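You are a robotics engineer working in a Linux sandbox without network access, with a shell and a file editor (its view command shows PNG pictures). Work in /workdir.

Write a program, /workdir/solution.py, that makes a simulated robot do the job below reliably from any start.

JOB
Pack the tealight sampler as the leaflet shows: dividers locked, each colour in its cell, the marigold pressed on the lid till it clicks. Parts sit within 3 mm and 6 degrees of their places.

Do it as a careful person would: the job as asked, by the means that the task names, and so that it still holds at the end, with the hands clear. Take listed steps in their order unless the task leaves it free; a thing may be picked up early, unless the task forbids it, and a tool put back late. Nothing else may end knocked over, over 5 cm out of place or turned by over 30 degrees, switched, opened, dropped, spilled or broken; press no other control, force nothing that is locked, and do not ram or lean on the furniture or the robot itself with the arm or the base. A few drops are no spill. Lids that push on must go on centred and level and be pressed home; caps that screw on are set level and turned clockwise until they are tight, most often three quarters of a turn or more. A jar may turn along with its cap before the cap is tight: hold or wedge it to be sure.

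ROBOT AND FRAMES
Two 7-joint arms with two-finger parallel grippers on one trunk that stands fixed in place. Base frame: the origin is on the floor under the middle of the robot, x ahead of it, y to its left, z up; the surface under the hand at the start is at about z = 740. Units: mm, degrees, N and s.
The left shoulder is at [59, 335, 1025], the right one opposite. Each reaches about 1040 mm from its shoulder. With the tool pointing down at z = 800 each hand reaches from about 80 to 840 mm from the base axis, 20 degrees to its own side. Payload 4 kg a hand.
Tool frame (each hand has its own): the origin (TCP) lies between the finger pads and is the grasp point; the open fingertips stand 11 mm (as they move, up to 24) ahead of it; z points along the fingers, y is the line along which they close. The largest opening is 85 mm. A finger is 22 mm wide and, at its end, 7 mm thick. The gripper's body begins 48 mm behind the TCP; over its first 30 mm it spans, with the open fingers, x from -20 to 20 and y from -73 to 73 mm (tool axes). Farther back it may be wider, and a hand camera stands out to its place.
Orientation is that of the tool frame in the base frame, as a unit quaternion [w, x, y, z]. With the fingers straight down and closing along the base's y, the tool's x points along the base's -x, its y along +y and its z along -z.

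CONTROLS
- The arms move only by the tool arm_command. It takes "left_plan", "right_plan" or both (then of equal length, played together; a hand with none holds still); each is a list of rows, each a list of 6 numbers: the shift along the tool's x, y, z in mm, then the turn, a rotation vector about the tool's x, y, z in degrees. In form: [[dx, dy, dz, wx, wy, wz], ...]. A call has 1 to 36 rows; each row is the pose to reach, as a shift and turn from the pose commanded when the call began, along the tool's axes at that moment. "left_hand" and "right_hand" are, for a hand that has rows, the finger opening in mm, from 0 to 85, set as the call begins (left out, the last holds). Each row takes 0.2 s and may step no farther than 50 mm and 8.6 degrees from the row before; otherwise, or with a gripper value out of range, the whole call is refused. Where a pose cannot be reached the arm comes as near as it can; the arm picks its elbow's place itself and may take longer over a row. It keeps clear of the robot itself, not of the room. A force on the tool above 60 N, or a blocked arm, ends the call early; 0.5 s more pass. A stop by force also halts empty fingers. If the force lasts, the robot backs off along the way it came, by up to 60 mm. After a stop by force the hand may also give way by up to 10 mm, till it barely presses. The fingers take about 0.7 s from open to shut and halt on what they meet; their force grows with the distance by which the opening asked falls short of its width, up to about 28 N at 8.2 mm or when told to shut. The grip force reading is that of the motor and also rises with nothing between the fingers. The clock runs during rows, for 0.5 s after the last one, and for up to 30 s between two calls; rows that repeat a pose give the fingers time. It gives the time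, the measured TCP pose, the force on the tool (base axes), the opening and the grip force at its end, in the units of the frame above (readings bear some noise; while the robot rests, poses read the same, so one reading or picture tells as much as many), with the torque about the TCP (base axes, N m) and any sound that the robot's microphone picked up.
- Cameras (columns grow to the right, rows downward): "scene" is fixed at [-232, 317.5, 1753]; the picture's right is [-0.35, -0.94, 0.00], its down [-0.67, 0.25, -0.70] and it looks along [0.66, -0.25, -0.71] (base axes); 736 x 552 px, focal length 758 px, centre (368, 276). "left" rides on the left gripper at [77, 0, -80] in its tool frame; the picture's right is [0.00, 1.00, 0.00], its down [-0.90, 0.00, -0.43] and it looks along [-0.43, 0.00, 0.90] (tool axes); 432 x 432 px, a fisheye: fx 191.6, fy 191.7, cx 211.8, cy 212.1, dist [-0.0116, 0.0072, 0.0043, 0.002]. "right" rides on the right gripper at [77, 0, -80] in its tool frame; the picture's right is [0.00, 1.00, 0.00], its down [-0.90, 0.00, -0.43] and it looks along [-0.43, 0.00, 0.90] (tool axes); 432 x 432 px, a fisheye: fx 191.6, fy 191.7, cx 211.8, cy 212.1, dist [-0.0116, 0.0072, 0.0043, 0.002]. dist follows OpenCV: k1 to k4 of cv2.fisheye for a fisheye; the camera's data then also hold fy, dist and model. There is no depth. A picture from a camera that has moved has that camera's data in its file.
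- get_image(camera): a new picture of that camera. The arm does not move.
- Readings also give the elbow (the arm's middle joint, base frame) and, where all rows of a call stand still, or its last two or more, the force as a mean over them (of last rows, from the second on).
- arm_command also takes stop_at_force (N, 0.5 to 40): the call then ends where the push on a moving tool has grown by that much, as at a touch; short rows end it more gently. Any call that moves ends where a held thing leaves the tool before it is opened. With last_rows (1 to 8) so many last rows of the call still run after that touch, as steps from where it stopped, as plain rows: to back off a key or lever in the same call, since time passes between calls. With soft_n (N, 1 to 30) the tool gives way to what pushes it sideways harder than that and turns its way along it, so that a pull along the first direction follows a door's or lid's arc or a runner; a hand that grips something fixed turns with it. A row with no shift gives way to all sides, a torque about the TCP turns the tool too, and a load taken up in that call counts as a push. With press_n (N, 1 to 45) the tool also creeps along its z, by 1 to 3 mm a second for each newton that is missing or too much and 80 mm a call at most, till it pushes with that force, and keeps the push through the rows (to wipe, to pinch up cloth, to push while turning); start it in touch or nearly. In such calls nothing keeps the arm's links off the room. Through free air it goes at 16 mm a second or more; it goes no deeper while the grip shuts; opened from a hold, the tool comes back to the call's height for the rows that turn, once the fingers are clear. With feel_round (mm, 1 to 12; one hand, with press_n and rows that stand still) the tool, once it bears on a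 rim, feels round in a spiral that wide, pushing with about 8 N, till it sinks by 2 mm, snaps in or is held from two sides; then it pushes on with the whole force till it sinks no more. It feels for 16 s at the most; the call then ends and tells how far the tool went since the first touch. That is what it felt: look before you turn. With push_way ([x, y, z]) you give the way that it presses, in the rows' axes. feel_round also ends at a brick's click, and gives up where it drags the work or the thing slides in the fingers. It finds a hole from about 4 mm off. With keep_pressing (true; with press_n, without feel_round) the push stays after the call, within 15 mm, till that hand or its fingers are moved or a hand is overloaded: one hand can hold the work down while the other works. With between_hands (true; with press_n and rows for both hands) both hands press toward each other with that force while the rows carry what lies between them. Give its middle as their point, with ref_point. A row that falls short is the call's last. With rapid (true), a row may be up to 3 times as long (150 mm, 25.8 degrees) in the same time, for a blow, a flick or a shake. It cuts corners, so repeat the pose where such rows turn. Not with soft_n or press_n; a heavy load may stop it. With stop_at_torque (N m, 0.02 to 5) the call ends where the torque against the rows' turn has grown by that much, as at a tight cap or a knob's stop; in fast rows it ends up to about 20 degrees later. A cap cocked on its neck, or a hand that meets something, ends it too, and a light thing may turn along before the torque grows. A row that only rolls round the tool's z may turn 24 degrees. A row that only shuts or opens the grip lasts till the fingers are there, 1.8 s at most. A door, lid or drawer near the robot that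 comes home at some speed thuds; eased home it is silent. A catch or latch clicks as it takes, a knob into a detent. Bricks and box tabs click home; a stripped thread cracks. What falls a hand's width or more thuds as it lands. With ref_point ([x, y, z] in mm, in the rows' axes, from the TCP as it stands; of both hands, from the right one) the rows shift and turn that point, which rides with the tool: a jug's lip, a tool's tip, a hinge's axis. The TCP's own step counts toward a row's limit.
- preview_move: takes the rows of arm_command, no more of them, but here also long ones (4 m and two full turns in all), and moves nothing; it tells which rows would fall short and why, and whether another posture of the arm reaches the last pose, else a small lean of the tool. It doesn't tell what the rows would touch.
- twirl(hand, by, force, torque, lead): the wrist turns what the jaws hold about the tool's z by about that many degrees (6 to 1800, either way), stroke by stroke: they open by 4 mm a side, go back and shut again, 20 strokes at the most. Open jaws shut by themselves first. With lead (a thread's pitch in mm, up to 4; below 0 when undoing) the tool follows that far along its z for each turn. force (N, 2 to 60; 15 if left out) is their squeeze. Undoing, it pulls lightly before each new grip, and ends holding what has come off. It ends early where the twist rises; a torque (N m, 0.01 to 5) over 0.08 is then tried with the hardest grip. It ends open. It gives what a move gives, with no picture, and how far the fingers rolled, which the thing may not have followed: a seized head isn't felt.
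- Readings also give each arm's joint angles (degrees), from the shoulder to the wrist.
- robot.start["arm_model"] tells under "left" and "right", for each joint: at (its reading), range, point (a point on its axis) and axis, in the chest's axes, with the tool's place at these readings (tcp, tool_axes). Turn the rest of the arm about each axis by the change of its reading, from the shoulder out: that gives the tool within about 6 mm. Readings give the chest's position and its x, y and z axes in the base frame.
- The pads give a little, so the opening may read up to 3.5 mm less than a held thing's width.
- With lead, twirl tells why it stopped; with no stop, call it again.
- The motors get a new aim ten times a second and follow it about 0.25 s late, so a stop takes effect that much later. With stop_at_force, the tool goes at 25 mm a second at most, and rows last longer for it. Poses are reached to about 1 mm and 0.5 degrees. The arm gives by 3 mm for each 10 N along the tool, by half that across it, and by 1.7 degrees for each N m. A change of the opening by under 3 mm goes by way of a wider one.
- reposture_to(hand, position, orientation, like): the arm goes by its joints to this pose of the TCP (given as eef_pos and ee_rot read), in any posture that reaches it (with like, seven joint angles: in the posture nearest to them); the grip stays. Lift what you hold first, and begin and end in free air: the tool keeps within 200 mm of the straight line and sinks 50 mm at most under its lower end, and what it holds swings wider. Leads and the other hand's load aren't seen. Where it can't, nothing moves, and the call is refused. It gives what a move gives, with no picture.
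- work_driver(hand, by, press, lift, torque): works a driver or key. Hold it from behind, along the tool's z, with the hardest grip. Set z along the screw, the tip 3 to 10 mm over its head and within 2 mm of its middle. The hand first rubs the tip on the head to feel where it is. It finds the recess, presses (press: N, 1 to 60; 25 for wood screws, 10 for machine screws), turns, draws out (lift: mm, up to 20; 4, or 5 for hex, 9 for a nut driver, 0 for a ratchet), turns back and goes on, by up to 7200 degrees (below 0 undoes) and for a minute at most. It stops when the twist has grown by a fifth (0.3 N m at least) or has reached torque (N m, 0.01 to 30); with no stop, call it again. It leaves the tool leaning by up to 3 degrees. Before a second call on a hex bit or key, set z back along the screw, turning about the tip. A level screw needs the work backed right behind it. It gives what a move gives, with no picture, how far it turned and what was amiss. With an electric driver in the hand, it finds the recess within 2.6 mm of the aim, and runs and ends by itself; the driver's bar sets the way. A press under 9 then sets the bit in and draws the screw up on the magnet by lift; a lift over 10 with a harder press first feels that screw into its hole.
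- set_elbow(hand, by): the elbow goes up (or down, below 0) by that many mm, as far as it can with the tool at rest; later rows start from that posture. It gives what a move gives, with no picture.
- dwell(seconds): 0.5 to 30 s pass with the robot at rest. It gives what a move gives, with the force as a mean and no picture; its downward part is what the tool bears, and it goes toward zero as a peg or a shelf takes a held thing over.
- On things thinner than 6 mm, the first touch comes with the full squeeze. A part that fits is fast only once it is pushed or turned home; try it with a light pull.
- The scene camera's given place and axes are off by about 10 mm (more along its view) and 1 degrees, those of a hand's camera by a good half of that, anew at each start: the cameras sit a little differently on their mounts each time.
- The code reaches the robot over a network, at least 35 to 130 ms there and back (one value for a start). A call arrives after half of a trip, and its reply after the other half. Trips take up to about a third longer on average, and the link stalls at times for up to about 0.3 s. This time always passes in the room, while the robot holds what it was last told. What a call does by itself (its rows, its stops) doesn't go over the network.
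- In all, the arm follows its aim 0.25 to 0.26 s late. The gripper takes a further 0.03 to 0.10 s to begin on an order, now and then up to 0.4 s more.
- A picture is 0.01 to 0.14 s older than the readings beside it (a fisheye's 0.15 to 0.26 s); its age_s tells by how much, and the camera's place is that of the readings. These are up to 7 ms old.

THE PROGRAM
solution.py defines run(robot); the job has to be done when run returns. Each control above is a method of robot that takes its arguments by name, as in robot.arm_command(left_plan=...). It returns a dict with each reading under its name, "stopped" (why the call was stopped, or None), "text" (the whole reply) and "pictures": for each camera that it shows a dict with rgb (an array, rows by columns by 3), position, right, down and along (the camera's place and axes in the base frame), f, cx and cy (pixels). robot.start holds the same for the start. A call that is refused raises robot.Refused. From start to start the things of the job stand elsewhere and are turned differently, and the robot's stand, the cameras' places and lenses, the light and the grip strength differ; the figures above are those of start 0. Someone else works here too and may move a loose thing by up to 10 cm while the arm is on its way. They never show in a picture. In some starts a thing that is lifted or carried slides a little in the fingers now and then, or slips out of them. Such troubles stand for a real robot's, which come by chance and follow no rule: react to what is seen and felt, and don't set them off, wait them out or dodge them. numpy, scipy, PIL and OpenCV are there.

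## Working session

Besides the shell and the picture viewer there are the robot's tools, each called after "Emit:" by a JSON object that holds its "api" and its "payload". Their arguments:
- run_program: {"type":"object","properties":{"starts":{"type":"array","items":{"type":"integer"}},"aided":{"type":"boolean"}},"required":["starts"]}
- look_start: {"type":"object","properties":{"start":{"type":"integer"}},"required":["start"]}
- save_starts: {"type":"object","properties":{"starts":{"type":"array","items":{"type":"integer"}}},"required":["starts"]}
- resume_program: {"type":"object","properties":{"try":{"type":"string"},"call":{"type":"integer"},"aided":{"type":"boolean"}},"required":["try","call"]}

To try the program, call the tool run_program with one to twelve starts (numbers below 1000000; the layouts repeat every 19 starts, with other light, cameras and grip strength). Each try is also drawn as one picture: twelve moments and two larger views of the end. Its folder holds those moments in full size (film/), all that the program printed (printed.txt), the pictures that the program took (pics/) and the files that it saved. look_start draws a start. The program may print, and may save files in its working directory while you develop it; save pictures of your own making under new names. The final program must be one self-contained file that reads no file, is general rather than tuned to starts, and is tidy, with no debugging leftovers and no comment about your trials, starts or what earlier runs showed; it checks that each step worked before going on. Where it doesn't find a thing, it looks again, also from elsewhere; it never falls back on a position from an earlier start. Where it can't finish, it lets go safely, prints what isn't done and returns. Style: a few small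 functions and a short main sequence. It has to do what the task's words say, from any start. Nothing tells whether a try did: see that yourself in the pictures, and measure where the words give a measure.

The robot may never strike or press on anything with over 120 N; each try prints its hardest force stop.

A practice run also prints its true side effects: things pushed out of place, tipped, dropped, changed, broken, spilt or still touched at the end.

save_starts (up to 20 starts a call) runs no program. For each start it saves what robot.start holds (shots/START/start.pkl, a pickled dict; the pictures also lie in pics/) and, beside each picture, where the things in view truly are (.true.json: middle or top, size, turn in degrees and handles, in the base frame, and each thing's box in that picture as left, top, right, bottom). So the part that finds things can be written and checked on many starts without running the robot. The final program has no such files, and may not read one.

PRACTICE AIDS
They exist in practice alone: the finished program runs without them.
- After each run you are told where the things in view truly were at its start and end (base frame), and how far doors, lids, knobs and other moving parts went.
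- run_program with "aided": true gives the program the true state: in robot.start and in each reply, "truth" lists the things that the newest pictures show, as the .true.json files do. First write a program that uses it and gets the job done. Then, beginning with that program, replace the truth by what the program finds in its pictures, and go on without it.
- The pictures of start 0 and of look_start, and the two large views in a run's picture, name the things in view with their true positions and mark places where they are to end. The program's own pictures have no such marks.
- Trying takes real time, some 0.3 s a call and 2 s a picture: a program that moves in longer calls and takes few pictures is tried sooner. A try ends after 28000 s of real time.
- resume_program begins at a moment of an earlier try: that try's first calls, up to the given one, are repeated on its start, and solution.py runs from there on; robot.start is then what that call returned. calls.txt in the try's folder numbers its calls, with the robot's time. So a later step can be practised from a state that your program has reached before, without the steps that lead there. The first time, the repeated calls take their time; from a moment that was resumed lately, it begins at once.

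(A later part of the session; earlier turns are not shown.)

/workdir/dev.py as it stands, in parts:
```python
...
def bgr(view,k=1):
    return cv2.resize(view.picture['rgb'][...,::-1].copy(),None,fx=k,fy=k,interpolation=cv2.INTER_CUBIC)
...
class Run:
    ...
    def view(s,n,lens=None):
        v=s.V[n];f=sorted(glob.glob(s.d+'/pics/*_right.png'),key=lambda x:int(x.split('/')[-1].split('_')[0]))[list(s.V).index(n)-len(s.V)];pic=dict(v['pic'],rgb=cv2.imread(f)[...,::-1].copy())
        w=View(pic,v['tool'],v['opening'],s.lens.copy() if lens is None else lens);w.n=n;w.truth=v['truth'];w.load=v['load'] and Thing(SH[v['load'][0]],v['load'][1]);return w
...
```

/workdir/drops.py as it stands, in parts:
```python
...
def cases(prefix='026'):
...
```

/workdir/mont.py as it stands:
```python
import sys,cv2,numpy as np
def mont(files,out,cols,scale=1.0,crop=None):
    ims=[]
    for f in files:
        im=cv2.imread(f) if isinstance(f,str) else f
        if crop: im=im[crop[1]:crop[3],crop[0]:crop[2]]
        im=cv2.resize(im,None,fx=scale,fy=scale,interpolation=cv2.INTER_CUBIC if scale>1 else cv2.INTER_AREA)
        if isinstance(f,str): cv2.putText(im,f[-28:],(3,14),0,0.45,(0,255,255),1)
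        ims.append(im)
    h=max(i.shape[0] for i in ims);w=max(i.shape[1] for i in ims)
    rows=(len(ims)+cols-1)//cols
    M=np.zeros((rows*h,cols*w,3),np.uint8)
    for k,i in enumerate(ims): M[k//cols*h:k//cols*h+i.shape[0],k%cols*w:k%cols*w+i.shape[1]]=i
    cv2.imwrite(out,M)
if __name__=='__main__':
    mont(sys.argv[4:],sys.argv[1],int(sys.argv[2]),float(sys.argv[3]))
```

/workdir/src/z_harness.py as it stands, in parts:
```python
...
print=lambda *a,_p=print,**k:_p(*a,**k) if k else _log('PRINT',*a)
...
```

```bash
cd /workdir; cat dev.py; cat drops.py; cat t13.py; sed -n '/TROUBLE injected drop f 0.83/,$p' runs/027_start26/log.txt | cut -c1-220 | head -50
```

```text
import glob,pickle,json,time,sys,os
for f in sorted(glob.glob('/workdir/src/[a-g]_*.py')): exec(compile(open(f).read(),f,'exec'))
np.set_printoptions(precision=2,suppress=True,linewidth=200)
from mont import mont
def toolpose(r):
    T=np.eye(4);T[:3,3]=r['right_eef_pos'];T[:3,:3]=Rotation.from_quat(r['right_ee_rot'],scalar_first=True).as_matrix();return T
def startview(s):
    st=pickle.load(open(f'shots/{s}/start.pkl','rb'));return View(st['pictures']['right'],toolpose(st),85,np.zeros(7))
def truth(s):
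    T={}
    for f in glob.glob(f'shots/{s}/pics/*.true.json'):
        d=json.load(open(f))
        for t in (d if isinstance(d,list) else d.get('things',d)): T[(t['name'],tuple(t['centre']))]=t
    return list(T.values())
def pklview(f,gap,lens):
    pic,(p,R),tr=pickle.load(open(f,'rb'));T=np.eye(4);T[:3,3]=p;T[:3,:3]=R;return View(pic,T,gap,lens)
def draw(im,view,shape,pose,col=(0,0,255),k=1):
    P,N=shape.outline();u=view.project(apply(pose,P))
    for p in u: cv2.circle(im,(int((p[0]+.5)*k),int((p[1]+.5)*k)),1,col,-1)
def bgr(view,k=1):
    return cv2.resize(view.picture['rgb'][...,::-1].copy(),None,fx=k,fy=k,interpolation=cv2.INTER_CUBIC)
def xyy(T): return np.r_[T[:3,3],bearing(T[:,0]),tilt(T)]
SH={x.name:x for x in (MAT,TRAY,LID,RIBBON,LONG,SHORT,ROSE,LAVENDER,MINT,MARIGOLD,WALL,*LYING.values())}
class Run:
    def __init__(s,d):
        s.d=sorted(glob.glob(f"/workdir/runs/{d}*"))[0];s.D=pickle.load(open(s.d+'/dev.pkl','rb'));s.lens=s.D['lens'].copy();s.fits=s.D['fits'];s.V=s.D['views']
    def view(s,n,lens=None):
        v=s.V[n];f=sorted(glob.glob(s.d+'/pics/*_right.png'),key=lambda x:int(x.split('/')[-1].split('_')[0]))[list(s.V).index(n)-len(s.V)];pic=dict(v['pic'],rgb=cv2.imread(f)[...,::-1].copy())
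        w=View(pic,v['tool'],v['opening'],s.lens.copy() if lens is None else lens);w.n=n;w.truth=v['truth'];w.load=v['load'] and Thing(SH[v['load'][0]],v['load'][1]);return w
def crop(view,P,k=3,pad=25,size=None):
    u=view.project(P);lo=np.clip(u.min(0)-pad,0,431).astype(int);hi=np.clip(u.max(0)+pad,1,432).astype(int)
    if size: c=(lo+hi)//2;lo=np.clip(c-np.array(size)//2,0,432-np.array(size));hi=lo+size
    return lo,hi
def showfit(view,shape,pose,k=3,size=None,label=''):
    im=bgr(view,k)
    for part in filter(None,(shape,shape.detail)):
        P,U,A,ok=view.edges(part,pose,view.lens,2)
        for p,o in zip(view.project(apply(pose,P)),ok): cv2.circle(im,(int((p[0]+.5)*k),int((p[1]+.5)*k)),1,(0,0,255) if o else (255,0,0),-1)
    lo,hi=crop(view,apply(pose,shape.outline()[0]),size=size);im=im[lo[1]*k:hi[1]*k,lo[0]*k:hi[0]*k].copy()
    cv2.putText(im,f'{view.n} {label}',(3,14),0,.5,(0,255,255),1);return im
class FakeRobot:
    def __init__(s,n): s.start=pickle.load(open(f'/workdir/shots/{n}/start.pkl','rb'))
def state(R,n):
    b=Bench(FakeRobot(n));b.hand.lens[:]=R.lens
    b.mat=Thing(MAT,facing_away([f for f in R.fits if f['who']=='survey'][-1]['out']));f=[f for f in R.fits if f['who']=='survey'][-1]
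    views=[R.view(k) for k in f['views']]
    b.leaflet=Thing(replace(LEAFLET,length=900),level(b.mat.pose@shift(y=200),TABLE_TOP))
    find_leaflet(b,views);find_lid(b,views,b.mat.pose,600);find_tray(b,views,b.mat.pose,400);find_dividers(b,views);find_discs(b,views,b.mat.pose,680)
    return b
from dev import *
def cases(prefix='026'):
    out=[]
    for d in sorted(glob.glob(f'runs/{prefix}_start*')):
        R=Run(d.split('/')[1]);fallen=[]
        for c,name,kw,r in R.D['calls']:
            if name=='locked': locked=r['n']
            if name!='drop': continue
            views=[R.view(n) for n in r['views']];shape=SH[r['shape']]
            L=[t for t in views[0].truth if t['name']==shape.name]
            known=[np.array(p)[:3,3]-(0,0,8) for n,p in r['loose'] if 'divider' in n]+[(r['tray']@slot)[:3,3]-(0,0,8) for slot in [s for ss in SLOTS.values() for s in ss][:locked]]+fallen
            L=[t for t in L if min([norm(t['centre']-k) for k in known]+[99])>4] or L
            t=min(L,key=lambda t:norm(t['centre']-r['near'][:3,3]))
            out.append(dict(r,run=d[-2:],views=views,shape=shape,true=t,locked=locked,fallen=list(fallen)));fallen.append(np.array(t['centre']))
    return out
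if __name__=='__main__':
    C=cases();ims=[]
    for i,c in enumerate(C):
        t=c['true'];v=c['views'][0];u=v.project(np.array([t['centre']],float))[0].astype(int)
        im=np.pad(bgr(v),((100,100),(100,100),(0,0)))[u[1]:u[1]+200,u[0]+40:u[0]+160].copy()
        cv2.putText(im,f"{i} z{t['centre'][2]:.0f} t{t['tilt']}",(2,12),0,.4,(0,255,255),1);ims.append(im)
    print(t,len(C));mont(ims,'m.png',10,1.3)
from drops import *
import dev
from concurrent.futures import ProcessPoolExecutor
def paper(rgb): return (rgb[...,2]-0.7*rgb[...,0])/130
def tan(rgb): return np.log((rgb[...,0]+20)/(rgb[...,2]+20))
def tan2(rgb): return (rgb[...,0]-1.25*rgb[...,2])/120
def along_sight(view,pose,height):
    ray=pose[:3,3]-view.eye
    return frame(ray*(height-pose[2,3])/ray[2])@pose
def finder(c,tone=None):
    shape=c['shape'];views=c['views'];tray=Thing(TRAY,c['tray'])
    known=[Thing(SH[n],p) for n,p in c['loose'] if n==shape.name]+[Thing(s,c['tray']@slot) for s,slot in [(s,x) for s,ss in SLOTS.items() for x in ss][:c['locked']] if s is shape]
    def allowed(P): return np.all([np.abs(tray.outside(P))>3]+[t.outside(P)>3 for t in known]+[norm(P[...,:2]-f[:2],axis=-1)>(9 if norm(f-c["true"]["centre"])<50 else 60) for f in c['fallen']],axis=0)
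    res=[]
    for base in (shape,LYING[shape]):
        form=replace(base,tone=tone)
        for contrast,pose in search(form,views[:1],level(c['near'],768),110,allowed,count=3):
            starts=[along_sight(views[0],pose,h+form.height)@pitch(p) for h in (750,760,770) for p in (0,-10,10)]
            T,q=best_fit(form,starts,views,(8,5,6,8,6,3));T,q=best_fit(form,[T@roll(r) for r in (0,-20,20)],views,(8,5,6,8,6,3))
            res.append((q,contrast,base,T))
    return res
def job(i):
    c=C[i];t=time.time();res=finder(c,eval(sys.argv[1]));tr=c['true']
    res.sort(key=lambda r:-r[0]-2*r[1]);s=f"{i:2d} {c['shape'].name[0]} t{tr['tilt']:3d} "
    for q,k,form,T in res[:3]:
        mid=Thing(form,T).middle();e=(np.array(tr['centre'])-mid[:3,3])@level(T)[:3,:3];tl=tilt(T if form is c['shape'] else T@inv(TOPPLED))
        s+=f"| {form.name[0]} q{q:.2f} c{k:.2f} e{e.round().astype(int)} t{tl:.0f} "
    return s+'%.0fs'%(time.time()-t)
C=cases()
if __name__=='__main__':
    with ProcessPoolExecutor(os.cpu_count()) as ex:
        for s in ex.map(job,[i for i,c in enumerate(C) if c['shape'] is SH[sys.argv[2]+' divider']]): print(s)
 305  725 TROUBLE injected drop f 0.83 r 0 [ 46  70  29  34 -10  69 -57]
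 305  725 PRINT Trouble: injected drop f 0.83 r 0
 317  744   search ribbon 0.27(914,-156)
 319  750   fit measure_tray tray q0.99 [683  35 769  66   0] d [-0.1  0.1  0. ] vs true [ 0.2 -0.2  0.7] yaw -0.0 tilt 0 
 319  750   search rose tealight 0.44(482,-97) 0.39(387,100) 0.35(424,277) 0.34(618,233) 0.02(343,63) 0.02(972,-212)
 319  750   search lavender tealight 0.47(339,56) 0.44(530,49) 0.44(302,131) 0.41(373,233) 0.01(809,202) 0.01(421,274)
 319  750   search mint tealight 0.43(499,-32) 0.42(533,335) 0.41(482,87) 0.41(584,298) 0.00(584,83) 0.00(486,-134)
 319  750   search marigold 0.15(1041,-381) 0.00(630,-24) 0.00(905,-112) 0.00(909,-187) 0.00(926,-85) 0.00(735,92)
 325  761   search short divider 0.24(721,12) 0.19(751,6) 0.18(691,18)
 325  761   search fallen short divider 0.18(719,170) 0.16(741,148) 0.15(763,126)
 331  775   search short divider 0.26(710,18) 0.24(758,8) 0.17(680,24)
 331  775   search fallen short divider 0.08(682,42) 0.08(730,20) 0.06(684,12)
 331  775 NOTE found short divider [755.   9. 786. 168.   1.] vs true [35.7 -7.9  1.9] yaw -0.0 tilt 1
 331  775   plan lean 21 skew 0 span 690 effort 0.0
 334  790   touch 3 left -0.4  err [-0.1 -0.5  0.4  0.   0.1  0.3] gap 18.4 q [ 17  41  -1  56 -44]
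 338  794   fit still_there tray q1.00 [684  34 769  66   0] d [-0.2 -0.8 -0. ] vs true [ 0.8 -0.8  0.7] yaw -0.1 tilt 0 
 340  801   sway 2.5 left 17.5 err [  6.7   0.8 -16.1   0.3  -0.2   0. ] gap 1.9
 340  801 TROUBLE the short divider does not go into its slot [ 44  71  20  32  -2  68 -62]
 340  801 PRINT Trouble: the short divider does not go into its slot
 343  806   fit measure_tray tray q1.00 [683  35 769  66   0] d [ 0.4 -0.1  0.1] vs true [0.5 0.1 0.7] yaw 0.0 tilt 0 
 343  806   fit measure_load short q0.46 [ 610   -7  864 -150   20] d [ 3.5  0.4 -0. ] vs true [ 27.9  15.4 -11.5] yaw 0.1 tilt 21 
 343  806   fit <genexpr> short q0.48 [ 610   -7  864 -150   20] d [ 0.1  0.2 -0. ] vs true [ 27.8  15.2 -11.4] yaw 0.1 tilt 21 
 343  806   fit <genexpr> short q0.47 [ 602  -12  865 -150   20] d [ 5.6  0.2 -0.1] vs true [ 20.1  11.  -10.7] yaw 0.1 tilt 21 
 343  806   fit <genexpr> short q0.31 [ 619   -2  863 -150   20] d [ 0.   0.2 -0. ] vs true [ 36.7  20.7 -12.7] yaw 0.1 tilt 21 
 345  810   fit still_there tray q1.00 [684  34 769  66   0] d [-0.6 -0.5 -0. ] vs true [ 0.6 -0.7  0.7] yaw 0.0 tilt 0 
 347  817   sway 2.5 left 17.1 err [  5.3  -0.3 -16.2  -0.2  -0.4   0.1] gap 1.9
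 347  817 TROUBLE the short divider does not go into its slot [ 44  72  20  30  -2  70 -63]
 347  817 PRINT Trouble: the short divider does not go into its slot
 349  821   fit measure_tray tray q1.00 [684  35 769  66   0] d [-0.1 -0.1  0. ] vs true [ 0.5 -0.1  0.7] yaw 0.1 tilt 0 
 349  821   fit measure_load short q0.48 [ 610   -7  863 -150   20] d [ 2.2  0.4 -0.1] vs true [ 28.7  16.3 -11.3] yaw 0.4 tilt 21 
 349  821   fit <genexpr> short q0.48 [ 608   -8  864 -150   20] d [ 2.1  0.1 -0.1] vs true [ 27.1  15.2 -10.6] yaw 0.2 tilt 21 
 349  821   fit <genexpr> short q0.47 [ 602  -12  864 -150   20] d [ 5.1  0.3 -0.1] vs true [ 20.2  11.4 -10.3] yaw 0.4 tilt 21 
 349  821   fit <genexpr> short q0.30 [ 618   -3  862 -150   20] d [ 0.   0.4 -0.1] vs true [ 36.5  20.9 -12. ] yaw 0.3 tilt 21 
 351  825   fit still_there tray q1.00 [683  34 769  66   0] d [-0.6 -0.2 -0. ] vs true [ 0.5 -0.8  0.7] yaw 0.0 tilt 0 
 353  832   sway 2.5 left 16.8 err [  5.    0.7 -16.   -0.2  -0.6   0.4] gap 1.9
 353  832 TROUBLE the short divider does not go into its slot [ 44  72  20  31  -1  69 -63]
 353  832 PRINT Trouble: the short divider does not go into its slot
 355  836   fit measure_tray tray q1.00 [683  35 769  66   0] d [-0.1  0.4 -0.1] vs true [ 0.1 -0.   0.7] yaw -0.0 tilt 0 
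 355  836   fit measure_load short q0.50 [ 609  -10  864 -150   20] d [ 4.9  0.4 -0.1] vs true [ 26.1  15.1 -10.5] yaw 0.2 tilt 21 
 355  836   fit <genexpr> short q0.48 [ 609  -10  864 -150   20] d [ 0.3 -0.  -0. ] vs true [ 25.9  15.  -10.4] yaw 0.1 tilt 21 
 355  836   fit <genexpr> short q0.48 [ 603  -13  864 -150   20] d [ 5.4  0.3 -0.1] vs true [ 19.7  11.4 -10.4] yaw 0.2 tilt 21 
 355  836   fit <genexpr> short q0.28 [ 619   -4  862 -150   20] d [-0.   0.3  0. ] vs true [ 36.1  21.  -12.1] yaw 0.3 tilt 21 
 357  840   fit still_there tray q1.00 [683  34 769  66   0] d [-0.6 -0.7 -0. ] vs true [ 0.5 -0.9  0.7] yaw -0.0 tilt 0 
 359  848   sway 2.5 left 16.9 err [  6.1   0.9 -15.7   0.1  -0.4   0. ] gap 1.9
 359  848 TROUBLE the short divider does not go into its slot [ 44  72  19  32  -1  69 -63]
 359  848 PRINT Trouble: the short divider does not go into its slot
 361  851   fit measure_tray tray q1.00 [683  35 769  66   0] d [ 0.2 -0.   0.1] vs true [0.2 0.1 0.7] yaw 0.0 tilt 0 
 361  851   fit measure_load short q0.48 [ 609   -9  864 -150   20] d [ 4.   0.3 -0.1] vs true [ 26.9  15.9 -11.5] yaw 0.1 tilt 21 
 361  851   fit <genexpr> short q0.49 [ 609   -9  864 -150   20] d [ 0.2  0.1 -0.1] vs true [ 26.7  15.7 -11.4] yaw 0.0 tilt 21 
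 361  851   fit <genexpr> short q0.48 [ 602  -13  864 -150   20] d [ 4.9  0.2 -0. ] vs true [ 20.   11.9 -11.2] yaw 0.1 tilt 21 
```

```bash
cd /workdir; sed -n '/TROUBLE injected drop/,$p' runs/027_start19/log.txt | cut -c1-200 | grep -v "search\|fit best_fit\|<genexpr>" | head -90
```

```text
  58  136 TROUBLE injected drop f 0.67 r 25 [ 26  78   5  15  17 106 110]
  58  136 PRINT Trouble: injected drop f 0.67 r 25
  70  161   fit measure_tray tray q0.92 [ 712 -135  769  135    0] d [-0.1  0.1  0. ] vs true [ 0.5 -0.3  0.7] yaw 0.5 tilt 0 
  83  191 NOTE found long divider [ 618. -160.  769.  135.    1.] vs true [-0.3 -0.2  0.1] yaw 0.1 tilt 1
  83  191   plan lean -1 skew 0 span 590 effort 4.9
  86  206   touch 3 left 7.4 stopped err [ 0.4 -0.2 -7.4  0.2 -0.3  0.1] gap 17.7 q [  2  74  -3  55 -59]
  86  206 TROUBLE the fingers met something on their way to the long divider [ 17  52   2  74  -3  55 -59]
  86  206 PRINT Trouble: the fingers met something on their way to the long divider
  99  233   fit measure_tray tray q0.99 [ 715 -133  769  134    0] d [-0.9 -4.5 -1. ] vs true [0.3 0.3 0.7] yaw 0.5 tilt 0 
 112  265 NOTE found long divider [ 618. -159.  768.  135.    0.] vs true [ 0.1  0.5 -0.2] yaw 0.0 tilt 0
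 112  265   plan lean -5 skew 0 span 576 effort 3.3
 116  287   touch 3 left 3.9 stopped err [-1.   0.2 -3.8 -0.2  0.2  0.1] gap 17.7 q [-30  77  35  55  92]
 116  287 TROUBLE the fingers met something on their way to the long divider [  4  55 -30  77  35  55  92]
 116  287 PRINT Trouble: the fingers met something on their way to the long divider
 129  314   fit measure_tray tray q0.99 [ 716 -132  769  134    0] d [-0.1 -1.5 -0.3] vs true [0.5 0.2 0.7] yaw 0.2 tilt 0 
 143  348 NOTE found long divider [ 619. -159.  768.  135.    0.] vs true [ 0.5  0.7 -0.3] yaw -0.0 tilt 0
 143  348   plan lean -0 skew 0 span 588 effort 2.6
 146  364   touch 3 left 0.2 stopped err [ 0.4  0.7 -0.2 -0.   0.1 -0.2] gap 17.7 q [  3  75  -3  53 -60]
 150  370   fit still_there tray q1.00 [ 718 -129  769  135    0] d [ 0.7 -3.   0.7] vs true [ 0.1 -0.2  0.7] yaw -0.2 tilt 0 
 152  374   fit measure_tray tray q0.99 [ 718 -129  769  135    0] d [ 0.6 -3.   1. ] vs true [ 0.2 -0.3  0.7] yaw 0.1 tilt 0 
 155  385   sway 2.5 left -0.4 err [-0.1 -0.2  0.4 -0.2  0.2  0.2] gap 1.9
 159  392   fit measure_tray tray q0.99 [ 719 -129  769  135    0] d [-0.5 -0.5  0.2] vs true [-0.1 -0.2  0.7] yaw 0.3 tilt 0 
 161  399   touch 4 left -0.3 stopped err [ 0.1 -0.4  0.3 -0.1 -0.1 -0.1] gap 0.0 q [  6  48  -5  69 -58]
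 161  399 STEP lock_divider long divider
 161  399 PICK long divider
 161  399   plan lean 5 skew 0 span 502 effort 0.0
 163  402   fit measure long  q0.00 [ 558 -214  768  135    0] d [0. 0. 0.] vs true [-92.7 -41.2   6. ] yaw 0.0 tilt 131 
 163  402 TROUBLE the long divider is not where it was [ 29  36   9 100  -1  42 -66]
 163  402 PRINT Trouble: the long divider is not where it was
 176  428   fit measure_tray tray q0.96 [ 719 -129  769  135    0] d [-0.  0.  0.] vs true [-0.1 -0.3  0.7] yaw 0.4 tilt 0 
 189  457 NOTE found long divider [ 648. -176.  759.  135.    0.] vs true [-3.3 -2.9 -2.7] yaw 0.2 tilt 131
 189  457   plan lean 5 skew 0 span 596 effort 7.7
 192  470   touch 3 left 17.8 stopped err [  1.6  -0.1 -17.7   0.    0.1  -0. ] gap 18.4 q [ 20  73 -14  54 -52]
 192  470 TROUBLE the fingers met something on their way to the long divider [ 27  54  20  73 -14  54 -52]
 192  470 PRINT Trouble: the fingers met something on their way to the long divider
 206  497   fit measure_tray tray q1.00 [ 722 -127  769  135    0] d [-0.6 -4.1 -0.6] vs true [0.2 0.2 0.7] yaw -0.3 tilt 0 
 220  526 NOTE found fallen long divider [ 651. -173.  755.  -45.   36.] vs true [-0.3 -0.6 -0.2] yaw -0.1 tilt 131
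 220  526   plan lean 27 skew 0 span 706 effort 31.6
 223  541   touch 3 left 9.0 stopped err [ 6.2  0.2 -9.  -0.1 -0.1 -0.1] gap 28.0 q [ 28  30  14  94 -65]
 223  541 TROUBLE the fingers met something on their way to the fallen long divider [ 41  81  28  30  14  94 -65]
 223  541 PRINT Trouble: the fingers met something on their way to the fallen long divider
 237  570   fit measure_tray tray q1.00 [ 722 -126  769  135    0] d [ 0.1 -0.4 -0. ] vs true [0.4 0.6 0.7] yaw -0.3 tilt 0 
 250  602 NOTE found fallen long divider [ 651. -173.  754.  -45.   36.] vs true [-0.3 -0.4 -0.6] yaw -0.0 tilt 131
 250  602   plan lean -28 skew 0 span 703 effort 32.5
 254  626   touch 3 left 9.0 stopped err [-6.6  0.5 -9.3 -0.1  0.1 -0. ] gap 28.5 q [ -4  31  45  97 105]
 254  626 TROUBLE the fingers met something on their way to the fallen long divider [ 34  80  -4  31  45  97 105]
 254  626 PRINT Trouble: the fingers met something on their way to the fallen long divider
 267  654   fit measure_tray tray q0.99 [ 722 -126  769  135    0] d [ 0.4  0.1 -0. ] vs true [0.1 0.8 0.7] yaw -0.3 tilt 0 
 279  684 NOTE found fallen long divider [ 651. -173.  754.  -45.   36.] vs true [-0.3 -0.4 -0.4] yaw -0.0 tilt 131
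 279  684   plan lean 28 skew 0 span 704 effort 32.8
 282  701   touch 3 left 8.9 stopped err [ 6.9 -0.7 -9.2  0.3  0.1 -0. ] gap 28.2 q [ 22  31  20  93 -68]
 282  701 TROUBLE the fingers met something on their way to the fallen long divider [ 40  80  22  31  20  93 -68]
 282  701 PRINT Trouble: the fingers met something on their way to the fallen long divider
 295  729   fit measure_tray tray q1.00 [ 722 -126  769  135    0] d [-0.2 -0.1 -0. ] vs true [ 0.3 -0.2  0.7] yaw -0.4 tilt 0 
 307  760 NOTE found fallen long divider [ 651. -173.  754.  -45.   36.] vs true [-0.5 -0.2 -0.3] yaw 0.0 tilt 131
 307  760   plan lean -28 skew 0 span 703 effort 32.8
 311  784   touch 3 left 9.0 stopped err [-6.3  0.  -9.1  0.1  0.   0.2] gap 27.8 q [ -6  31  46  97 105]
 311  784 TROUBLE the fingers met something on their way to the fallen long divider [ 34  80  -6  31  46  97 105]
 311  784 PRINT Trouble: the fingers met something on their way to the fallen long divider
 311  784 TROUBLE lock_divider [ 34  80  -6  31  46  97 105]
 311  784 PRINT Not done: lock_divider
 313  787 NOTE cpu 220 {'t_arm': 554, 't_rep': 8, 't_get': 162, 't_set': 38}
```

```bash
cd /workdir; cat > t14.py <<'E'
from dev import *
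R=Run('027_start19');print(list(R.V))
ns=[n for n in R.V if 70<n<230]
ims=[]
for n in [79,81,83,163,185,187,189,218,220]:
    if n in R.V:
        v=R.view(n);im=bgr(v);cv2.putText(im,str(n),(3,14),0,.5,(0,255,255),1);ims.append(im)
mont(ims,'m.png',3,1)
for n in (83,163,220):print([ (t['name'],t['centre'],t['yaw'],t.get('tilt')) for t in R.V[n]['truth'] if 'divider' in t['name'] or 'tray' in t['name']])
E
python3 t14.py; sed -n '1,/TROUBLE injected drop/p' runs/027_start19/log.txt | cut -c1-200 | tail -22
```

```text
[4, 6, 8, 10, 13, 15, 18, 20, 22, 25, 29, 31, 33, 35, 37, 39, 42, 44, 46, 49, 51, 62, 64, 66, 68, 70, 72, 74, 76, 79, 81, 83, 90, 93, 95, 97, 99, 101, 104, 106, 108, 110, 112, 121, 123, 125, 127, 129, 131, 134, 137, 139, 141, 143, 150, 152, 159, 163, 167, 169, 171, 173, 176, 178, 180, 182, 185, 187, 189, 197, 200, 202, 204, 206, 208, 211, 214, 216, 218, 220, 228, 231, 233, 235, 237, 239, 242, 244, 246, 248, 250, 258, 261, 263, 265, 267, 269, 271, 273, 275, 277, 279, 287, 289, 291, 293, 295, 297, 299, 301, 303, 305, 307]
[('sampler tray', [711.0, -135.0, 758.0], -45.0, 0), ('long divider', [646.0, -177.0, 760.0], -45.0, 53), ('long divider', [618.0, -160.0, 761.0], -45.0, 1), ('short divider', [737.0, -286.0, 760.0], 45.0, 0), ('short divider', [767.0, -315.0, 760.0], 45.0, 0), ('short divider', [796.0, -345.0, 760.0], 45.0, 0)]
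[('sampler tray', [719.0, -129.0, 758.0], -45.0, 0), ('long divider', [651.0, -173.0, 754.0], -45.0, 131), ('long divider', [703.0, -145.0, 759.0], -45.0, 0), ('short divider', [737.0, -286.0, 760.0], 45.0, 0), ('short divider', [767.0, -315.0, 760.0], 45.0, 0), ('short divider', [796.0, -345.0, 760.0], 45.0, 0)]
[('sampler tray', [722.0, -127.0, 758.0], -45.0, 0), ('long divider', [651.0, -173.0, 754.0], -45.0, 131), ('long divider', [706.0, -142.0, 759.0], -46.0, 0), ('short divider', [737.0, -286.0, 760.0], 45.0, 0), ('short divider', [767.0, -315.0, 760.0], 45.0, 0), ('short divider', [796.0, -345.0, 760.0], 45.0, 0)]
  25   62 TROUBLE the views of the tray do not agree [ 30  70  15  16  11 100  80]
  25   62 PRINT Trouble: the views of the tray do not agree
  35   80   search leaflet's foot 0.20(821,149)
  35   80   search ribbon 0.23(999,-265)
  35   80   search tray 0.28(709,-129)
  37   88   search tray 0.25(711,-130)
  49  112   fit calibrate tray q0.99 [ 712 -135  769  135    0] d [-4.   2.9  0.4  0.4] vs true [ 0.5 -0.2  0.7] yaw 0.4 tilt 0 [2.94, 1.66, -4.36, 0.05, 0.49, -0.7, 0.52]
  49  112   fit survey mat q0.59 [ 671 -107  748  -45    0] d [-8.  -4.   0.7]  
  49  112   search short divider 0.23(766,-314)
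  49  112   search long divider 0.08(572,-200)
  49  112   search rose tealight 0.45(411,-4) 0.36(564,47) 0.33(530,278) 0.32(418,173) 0.04(326,13) 0.04(1033,-238)
  49  112   search lavender tealight 0.43(316,-4) 0.42(533,-48) 0.42(608,224) 0.40(465,231) 0.01(1016,-286) 0.00(968,-337)
  49  112   search mint tealight 0.42(411,-102) 0.40(469,139) 0.40(659,115) 0.39(554,156) 0.00(401,285) 0.00(428,299)
  49  112   search marigold 0.18(640,-312) 0.01(552,-128) 0.01(667,-210) 0.00(531,-152) 0.00(579,-179) 0.00(572,-104)
  49  112 STEP draw_tray_near
  49  112 STEP lock_divider long divider
  49  112 PICK long divider
  49  112   plan lean -15 skew 0 span 514 effort 0.2
  51  123   fit measure long  q0.99 [ 590 -188  768  135    0] d [-3.7 -0.6 -0.1] vs true [-0.4 -0.1  0. ] yaw -0.1 tilt 0 
  51  123   plan lean -15 skew 0 span 516 effort 0.1
  54  129   touch 3 left 0.3  err [-0.9 -0.3 -0.1 -0.1 -0.  -0.1] gap 18.7 q [-2 92 24 39 94]
  58  136 TROUBLE injected drop f 0.67 r 25 [ 26  78   5  15  17 106 110]
```

View /workdir/m.png

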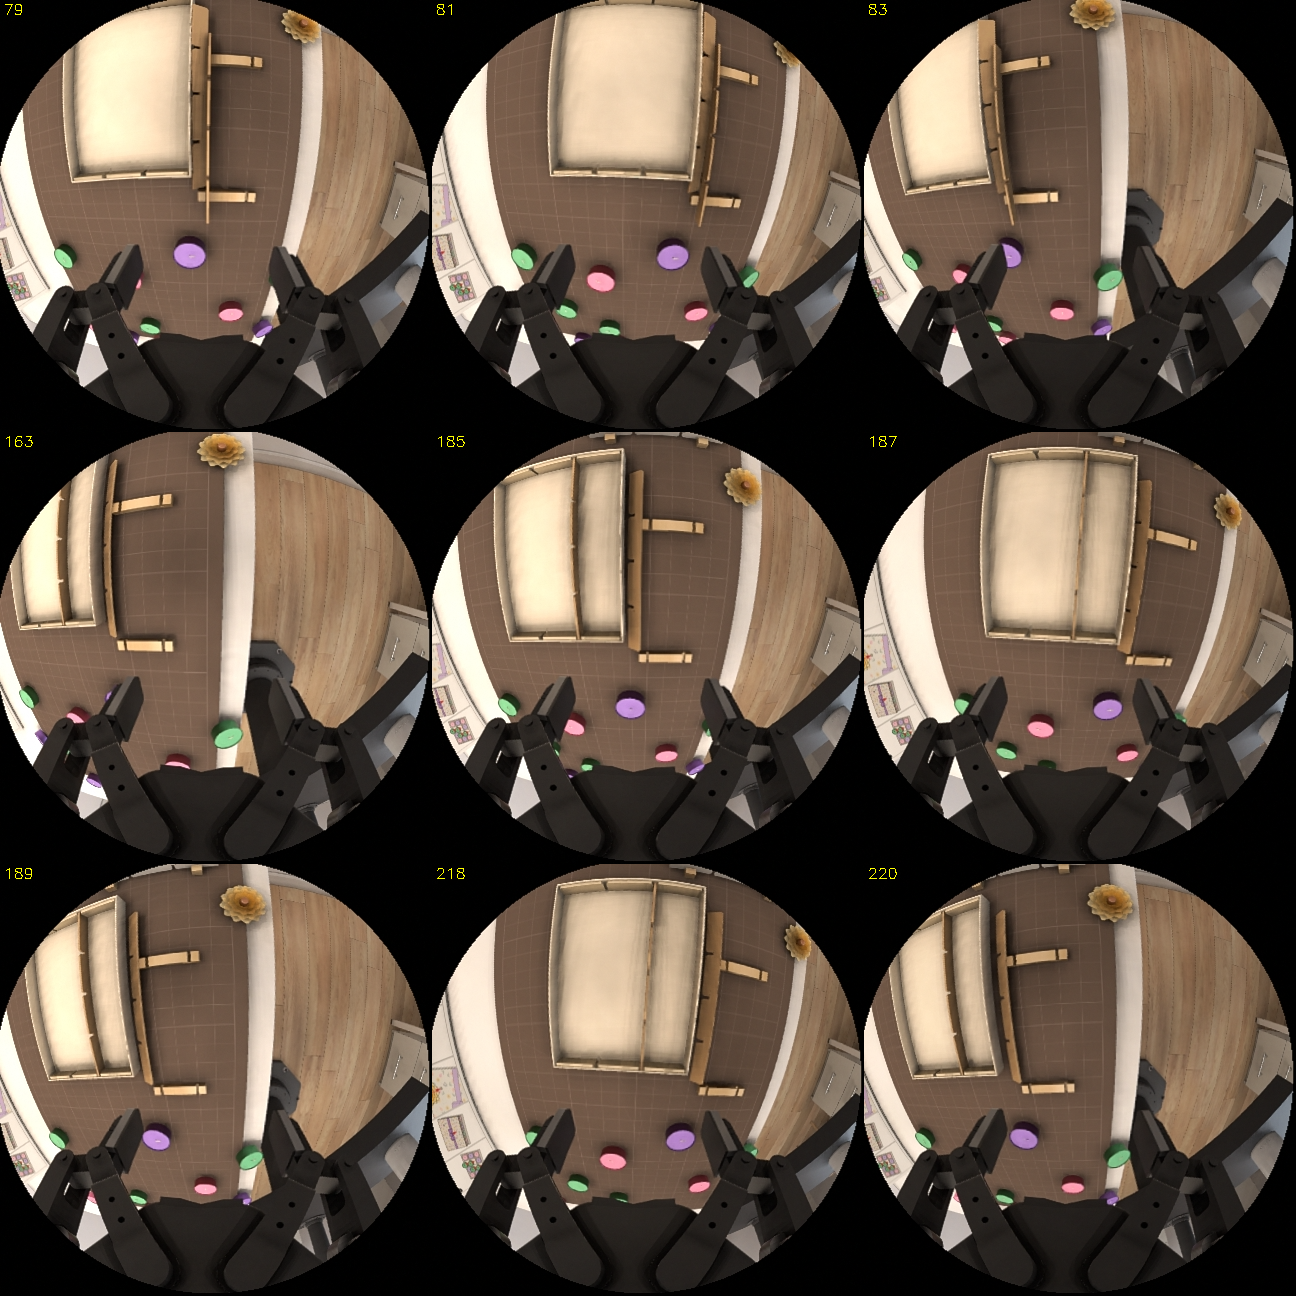

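```bash
cd /workdir; cat > t15.py <<'E'
from drops import *
C=cases()
print(sorted((c['true']['tilt'],int(c['true']['centre'][2])) for c in C))
E
python3 t15.py; grep -h "left the fingers" runs/0{1,2}*/log.txt | grep TROUBLE | awk '{print $5,$6}' | sort | uniq -c; grep -c "STEP press_marigold" runs/0{1,2}*/log.txt | grep -v ":0" | wc -l; ls runs | tail -70 | tr '\n' ' '; sed -n '/TROUBLE injected drop f 0.69/,$p' runs/027_start29/log.txt | cut -c1-200 | head -24;  sed -n '/TROUBLE injected drop f 0.12/,/TROUBLE injected drop f 0.51/p' runs/027_start29/log.txt | cut -c1-200 | grep -v search
```

```text
[(0, 756), (0, 756), (0, 765), (0, 765), (0, 765), (0, 765), (0, 765), (0, 765), (0, 765), (0, 765), (0, 775), (0, 775), (1, 759), (1, 776), (2, 763), (3, 776), (6, 769), (6, 770), (6, 787), (7, 764), (7, 764), (7, 764), (8, 765), (8, 770), (17, 778), (23, 779), (32, 755), (90, 749), (90, 758), (90, 758), (90, 770), (91, 767), (94, 758), (96, 759)]
      1 lavender tealight
      4 long divider
      2 mint tealight
      1 rose tealight
      4 short divider
12
006_start14 006_start4 006_start6 007_start6 008_start6 009_start6 010_start6 011_start6 012_start8 013_start4 014_start4 015_start10 016_start11 016_start4 017_start11 018_start1 018_start12 018_start2 018_start3 018_start5 018_start9 019_start6 020_start2 021_start2 021_start3 022_start2 022_start3 023_start10 023_start13 023_start14 023_start2 023_start3 023_start6 024_start0 024_start1 024_start10 024_start11 024_start13 024_start16 024_start17 024_start18 024_start4 024_start7 024_start8 024_start9 025_start0 025_start10 025_start11 025_start13 025_start16 025_start17 025_start7 025_start8 025_start9 026_start21 026_start22 026_start24 026_start25 026_start28 026_start30 026_start31 026_start33 026_start34 026_start35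 027_start19 027_start20 027_start23 027_start26 027_start29 027_start32  285  643 TROUBLE injected drop f 0.69 r 0 [ 41  46   9  81 -11  58 -28]
 285  643 PRINT Trouble: injected drop f 0.69 r 0
 295  659   search ribbon 0.28(582,-343)
 297  666   fit measure_tray tray q0.99 [505  -2 769  90   0] d [0.  0.4 0. ] vs true [-0.2  0.   0.9] yaw 0.3 tilt 0 
 297  666   search rose tealight 0.42(641,275) 0.38(318,309) 0.34(539,374) 0.32(362,371) 0.04(427,384) 0.04(297,173)
 297  666   search lavender tealight 0.46(280,177) 0.44(467,156) 0.43(427,394) 0.43(481,289) 0.00(362,371) 0.00(709,-85)
 297  666   search mint tealight 0.42(270,-85) 0.41(549,150) 0.40(399,207) 0.01(311,-10) 0.00(253,0) 0.00(301,-85)
 297  666   search marigold 0.14(459,-539) 0.00(544,-355) 0.00(510,-342) 0.00(585,-287) 0.00(561,-315) 0.00(615,-298)
 303  677   search short divider 0.26(458,-52) 0.20(428,-52) 0.20(488,-52)
 303  677   search fallen short divider 0.12(458,-52) 0.09(428,-48) 0.09(466,106)
 309  694   search short divider 0.24(432,-49) 0.17(402,-51) 0.08(432,-95)
 309  694   search fallen short divider 0.09(452,-43) 0.08(410,-49) 0.04(444,-7)
 309  694 NOTE found short divider [410. -50. 785.  -0.   1.] vs true [-54.1   0.    0.7] yaw -0.4 tilt 1
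 309  694   plan lean 1 skew 0 span 452 effort 0.0
 312  707   touch 3 left -0.5  err [-0.2  0.4  0.5 -0.  -0.5  0. ] gap 18.2 q [ -5 105   6  37 -44]
 316  712   fit still_there tray q1.00 [505  -2 769  90   0] d [-0.2 -0.6 -0.1] vs true [ 0.4 -0.2  0.9] yaw 0.3 tilt 0 
 318  720   sway 2.5 left 18.1 err [ -0.1  -0.6 -18.1  -0.    0.3  -0.2] gap 1.9
 318  720 TROUBLE the short divider does not go into its slot [ 38  51  -5  75   5  54 -43]
 318  720 PRINT Trouble: the short divider does not go into its slot
 320  723   fit measure_tray tray q1.00 [505  -2 769  90   0] d [-0.2 -0.5 -0. ] vs true [ 0.4 -0.1  0.9] yaw 0.3 tilt 0 
 320  723   fit measure_load short q0.85 [444 -48 864  36   1] d [-0.  -0.2  0. ] vs true [-44.2 -32.    1.4] yaw 0.1 tilt 2 
 322  726   fit still_there tray q1.00 [506  -2 769  90   0] d [ 0.  -0.2  0. ] vs true [ 0.6 -0.1  0.9] yaw 0.3 tilt 0 
 324  733   sway 2.5 left 18.3 err [ -0.2   0.1 -18.3  -0.3   0.1   0.1] gap 1.9
 324  733 TROUBLE the short divider does not go into its slot [ 38  51  -4  75   4  55 -43]
 156  362 TROUBLE injected drop f 0.12 r -25 [ 52  43  16  95   6  63 -41]
 156  362 PRINT Trouble: injected drop f 0.12 r -25
 168  385   fit measure_tray tray q1.00 [505  -1 769  90   0] d [0.3 0.  0.1] vs true [ 0.5 -0.3  0.9] yaw 0.2 tilt 0 
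 180  412 NOTE found short divider [ 386. -166.  773.    2.    0.] vs true [-0.3 -0.5 -0.4] yaw -0.3 tilt 0
 180  412   plan lean -5 skew 0 span 395 effort 0.0
 183  427   touch 3 left -0.6  err [ 0.3  0.3  0.6  0.1 -0.  -0.2] gap 18.3 q [ -5 117   2  33 -25]
 185  429 TROUBLE the short divider left the fingers [ 21  32  -5 116   2  36 -25]
 185  429 PRINT Trouble: the short divider left the fingers
 197  451   fit measure_tray tray q1.00 [506  -1 769  90   0] d [-0.1 -0.1 -0. ] vs true [ 0.5 -0.3  0.9] yaw 0.2 tilt 0 
 211  480 NOTE found short divider [ 385. -167.  773.    3.    0.] vs true [ 0.  -0.4 -0.2] yaw 0.3 tilt 0
 211  480   plan lean -5 skew 0 span 394 effort 0.0
 214  494   touch 3 left 0.3  err [-0.1  0.3 -0.3 -0.1 -0.2  0.1] gap 18.6 q [-15 116  12  34 -34]
 218  500   fit still_there tray q1.00 [505  -2 769  90   0] d [-0.2  0.3 -0.1] vs true [ 0.2 -0.6  0.9] yaw 0.2 tilt 0 
 220  507   sway 2.5 left 1.2 err [-0.5  0.3 -1.2  0.   0.1  0.1] gap 2.4
 224  512   fit measure_tray tray q1.00 [505  -2 769  90   0] d [-0.3  0.2 -0.1] vs true [ 0.4 -0.7  0.9] yaw 0.2 tilt 0 
 227  520   touch 4 left -0.4 stopped err [-0.5 -0.8  0.4  0.  -0.1 -0.2] gap 0.1 q [ -3  82   3  50 -38]
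 227  520 STEP lock_divider short divider
 227  520 PICK short divider
 227  520   plan lean -5 skew 0 span 362 effort 0.0
 229  524   fit measure short q1.00 [ 369 -215  768    0    0] d [ 0.1 -0.1 -0.1] vs true [ 0.1 -0.1  0. ] yaw -0.1 tilt 0 
 229  524   plan lean -5 skew 0 span 362 effort 0.0
 232  530   touch 3 left 0.2  err [-0.5  0.1 -0.1 -0.  -0.2  0.1] gap 17.9 q [ -4 123   2  29 -21]
 236  536 TROUBLE injected drop f 0.51 r 0 [ 25  39  -4  97   0  49 -29]
```

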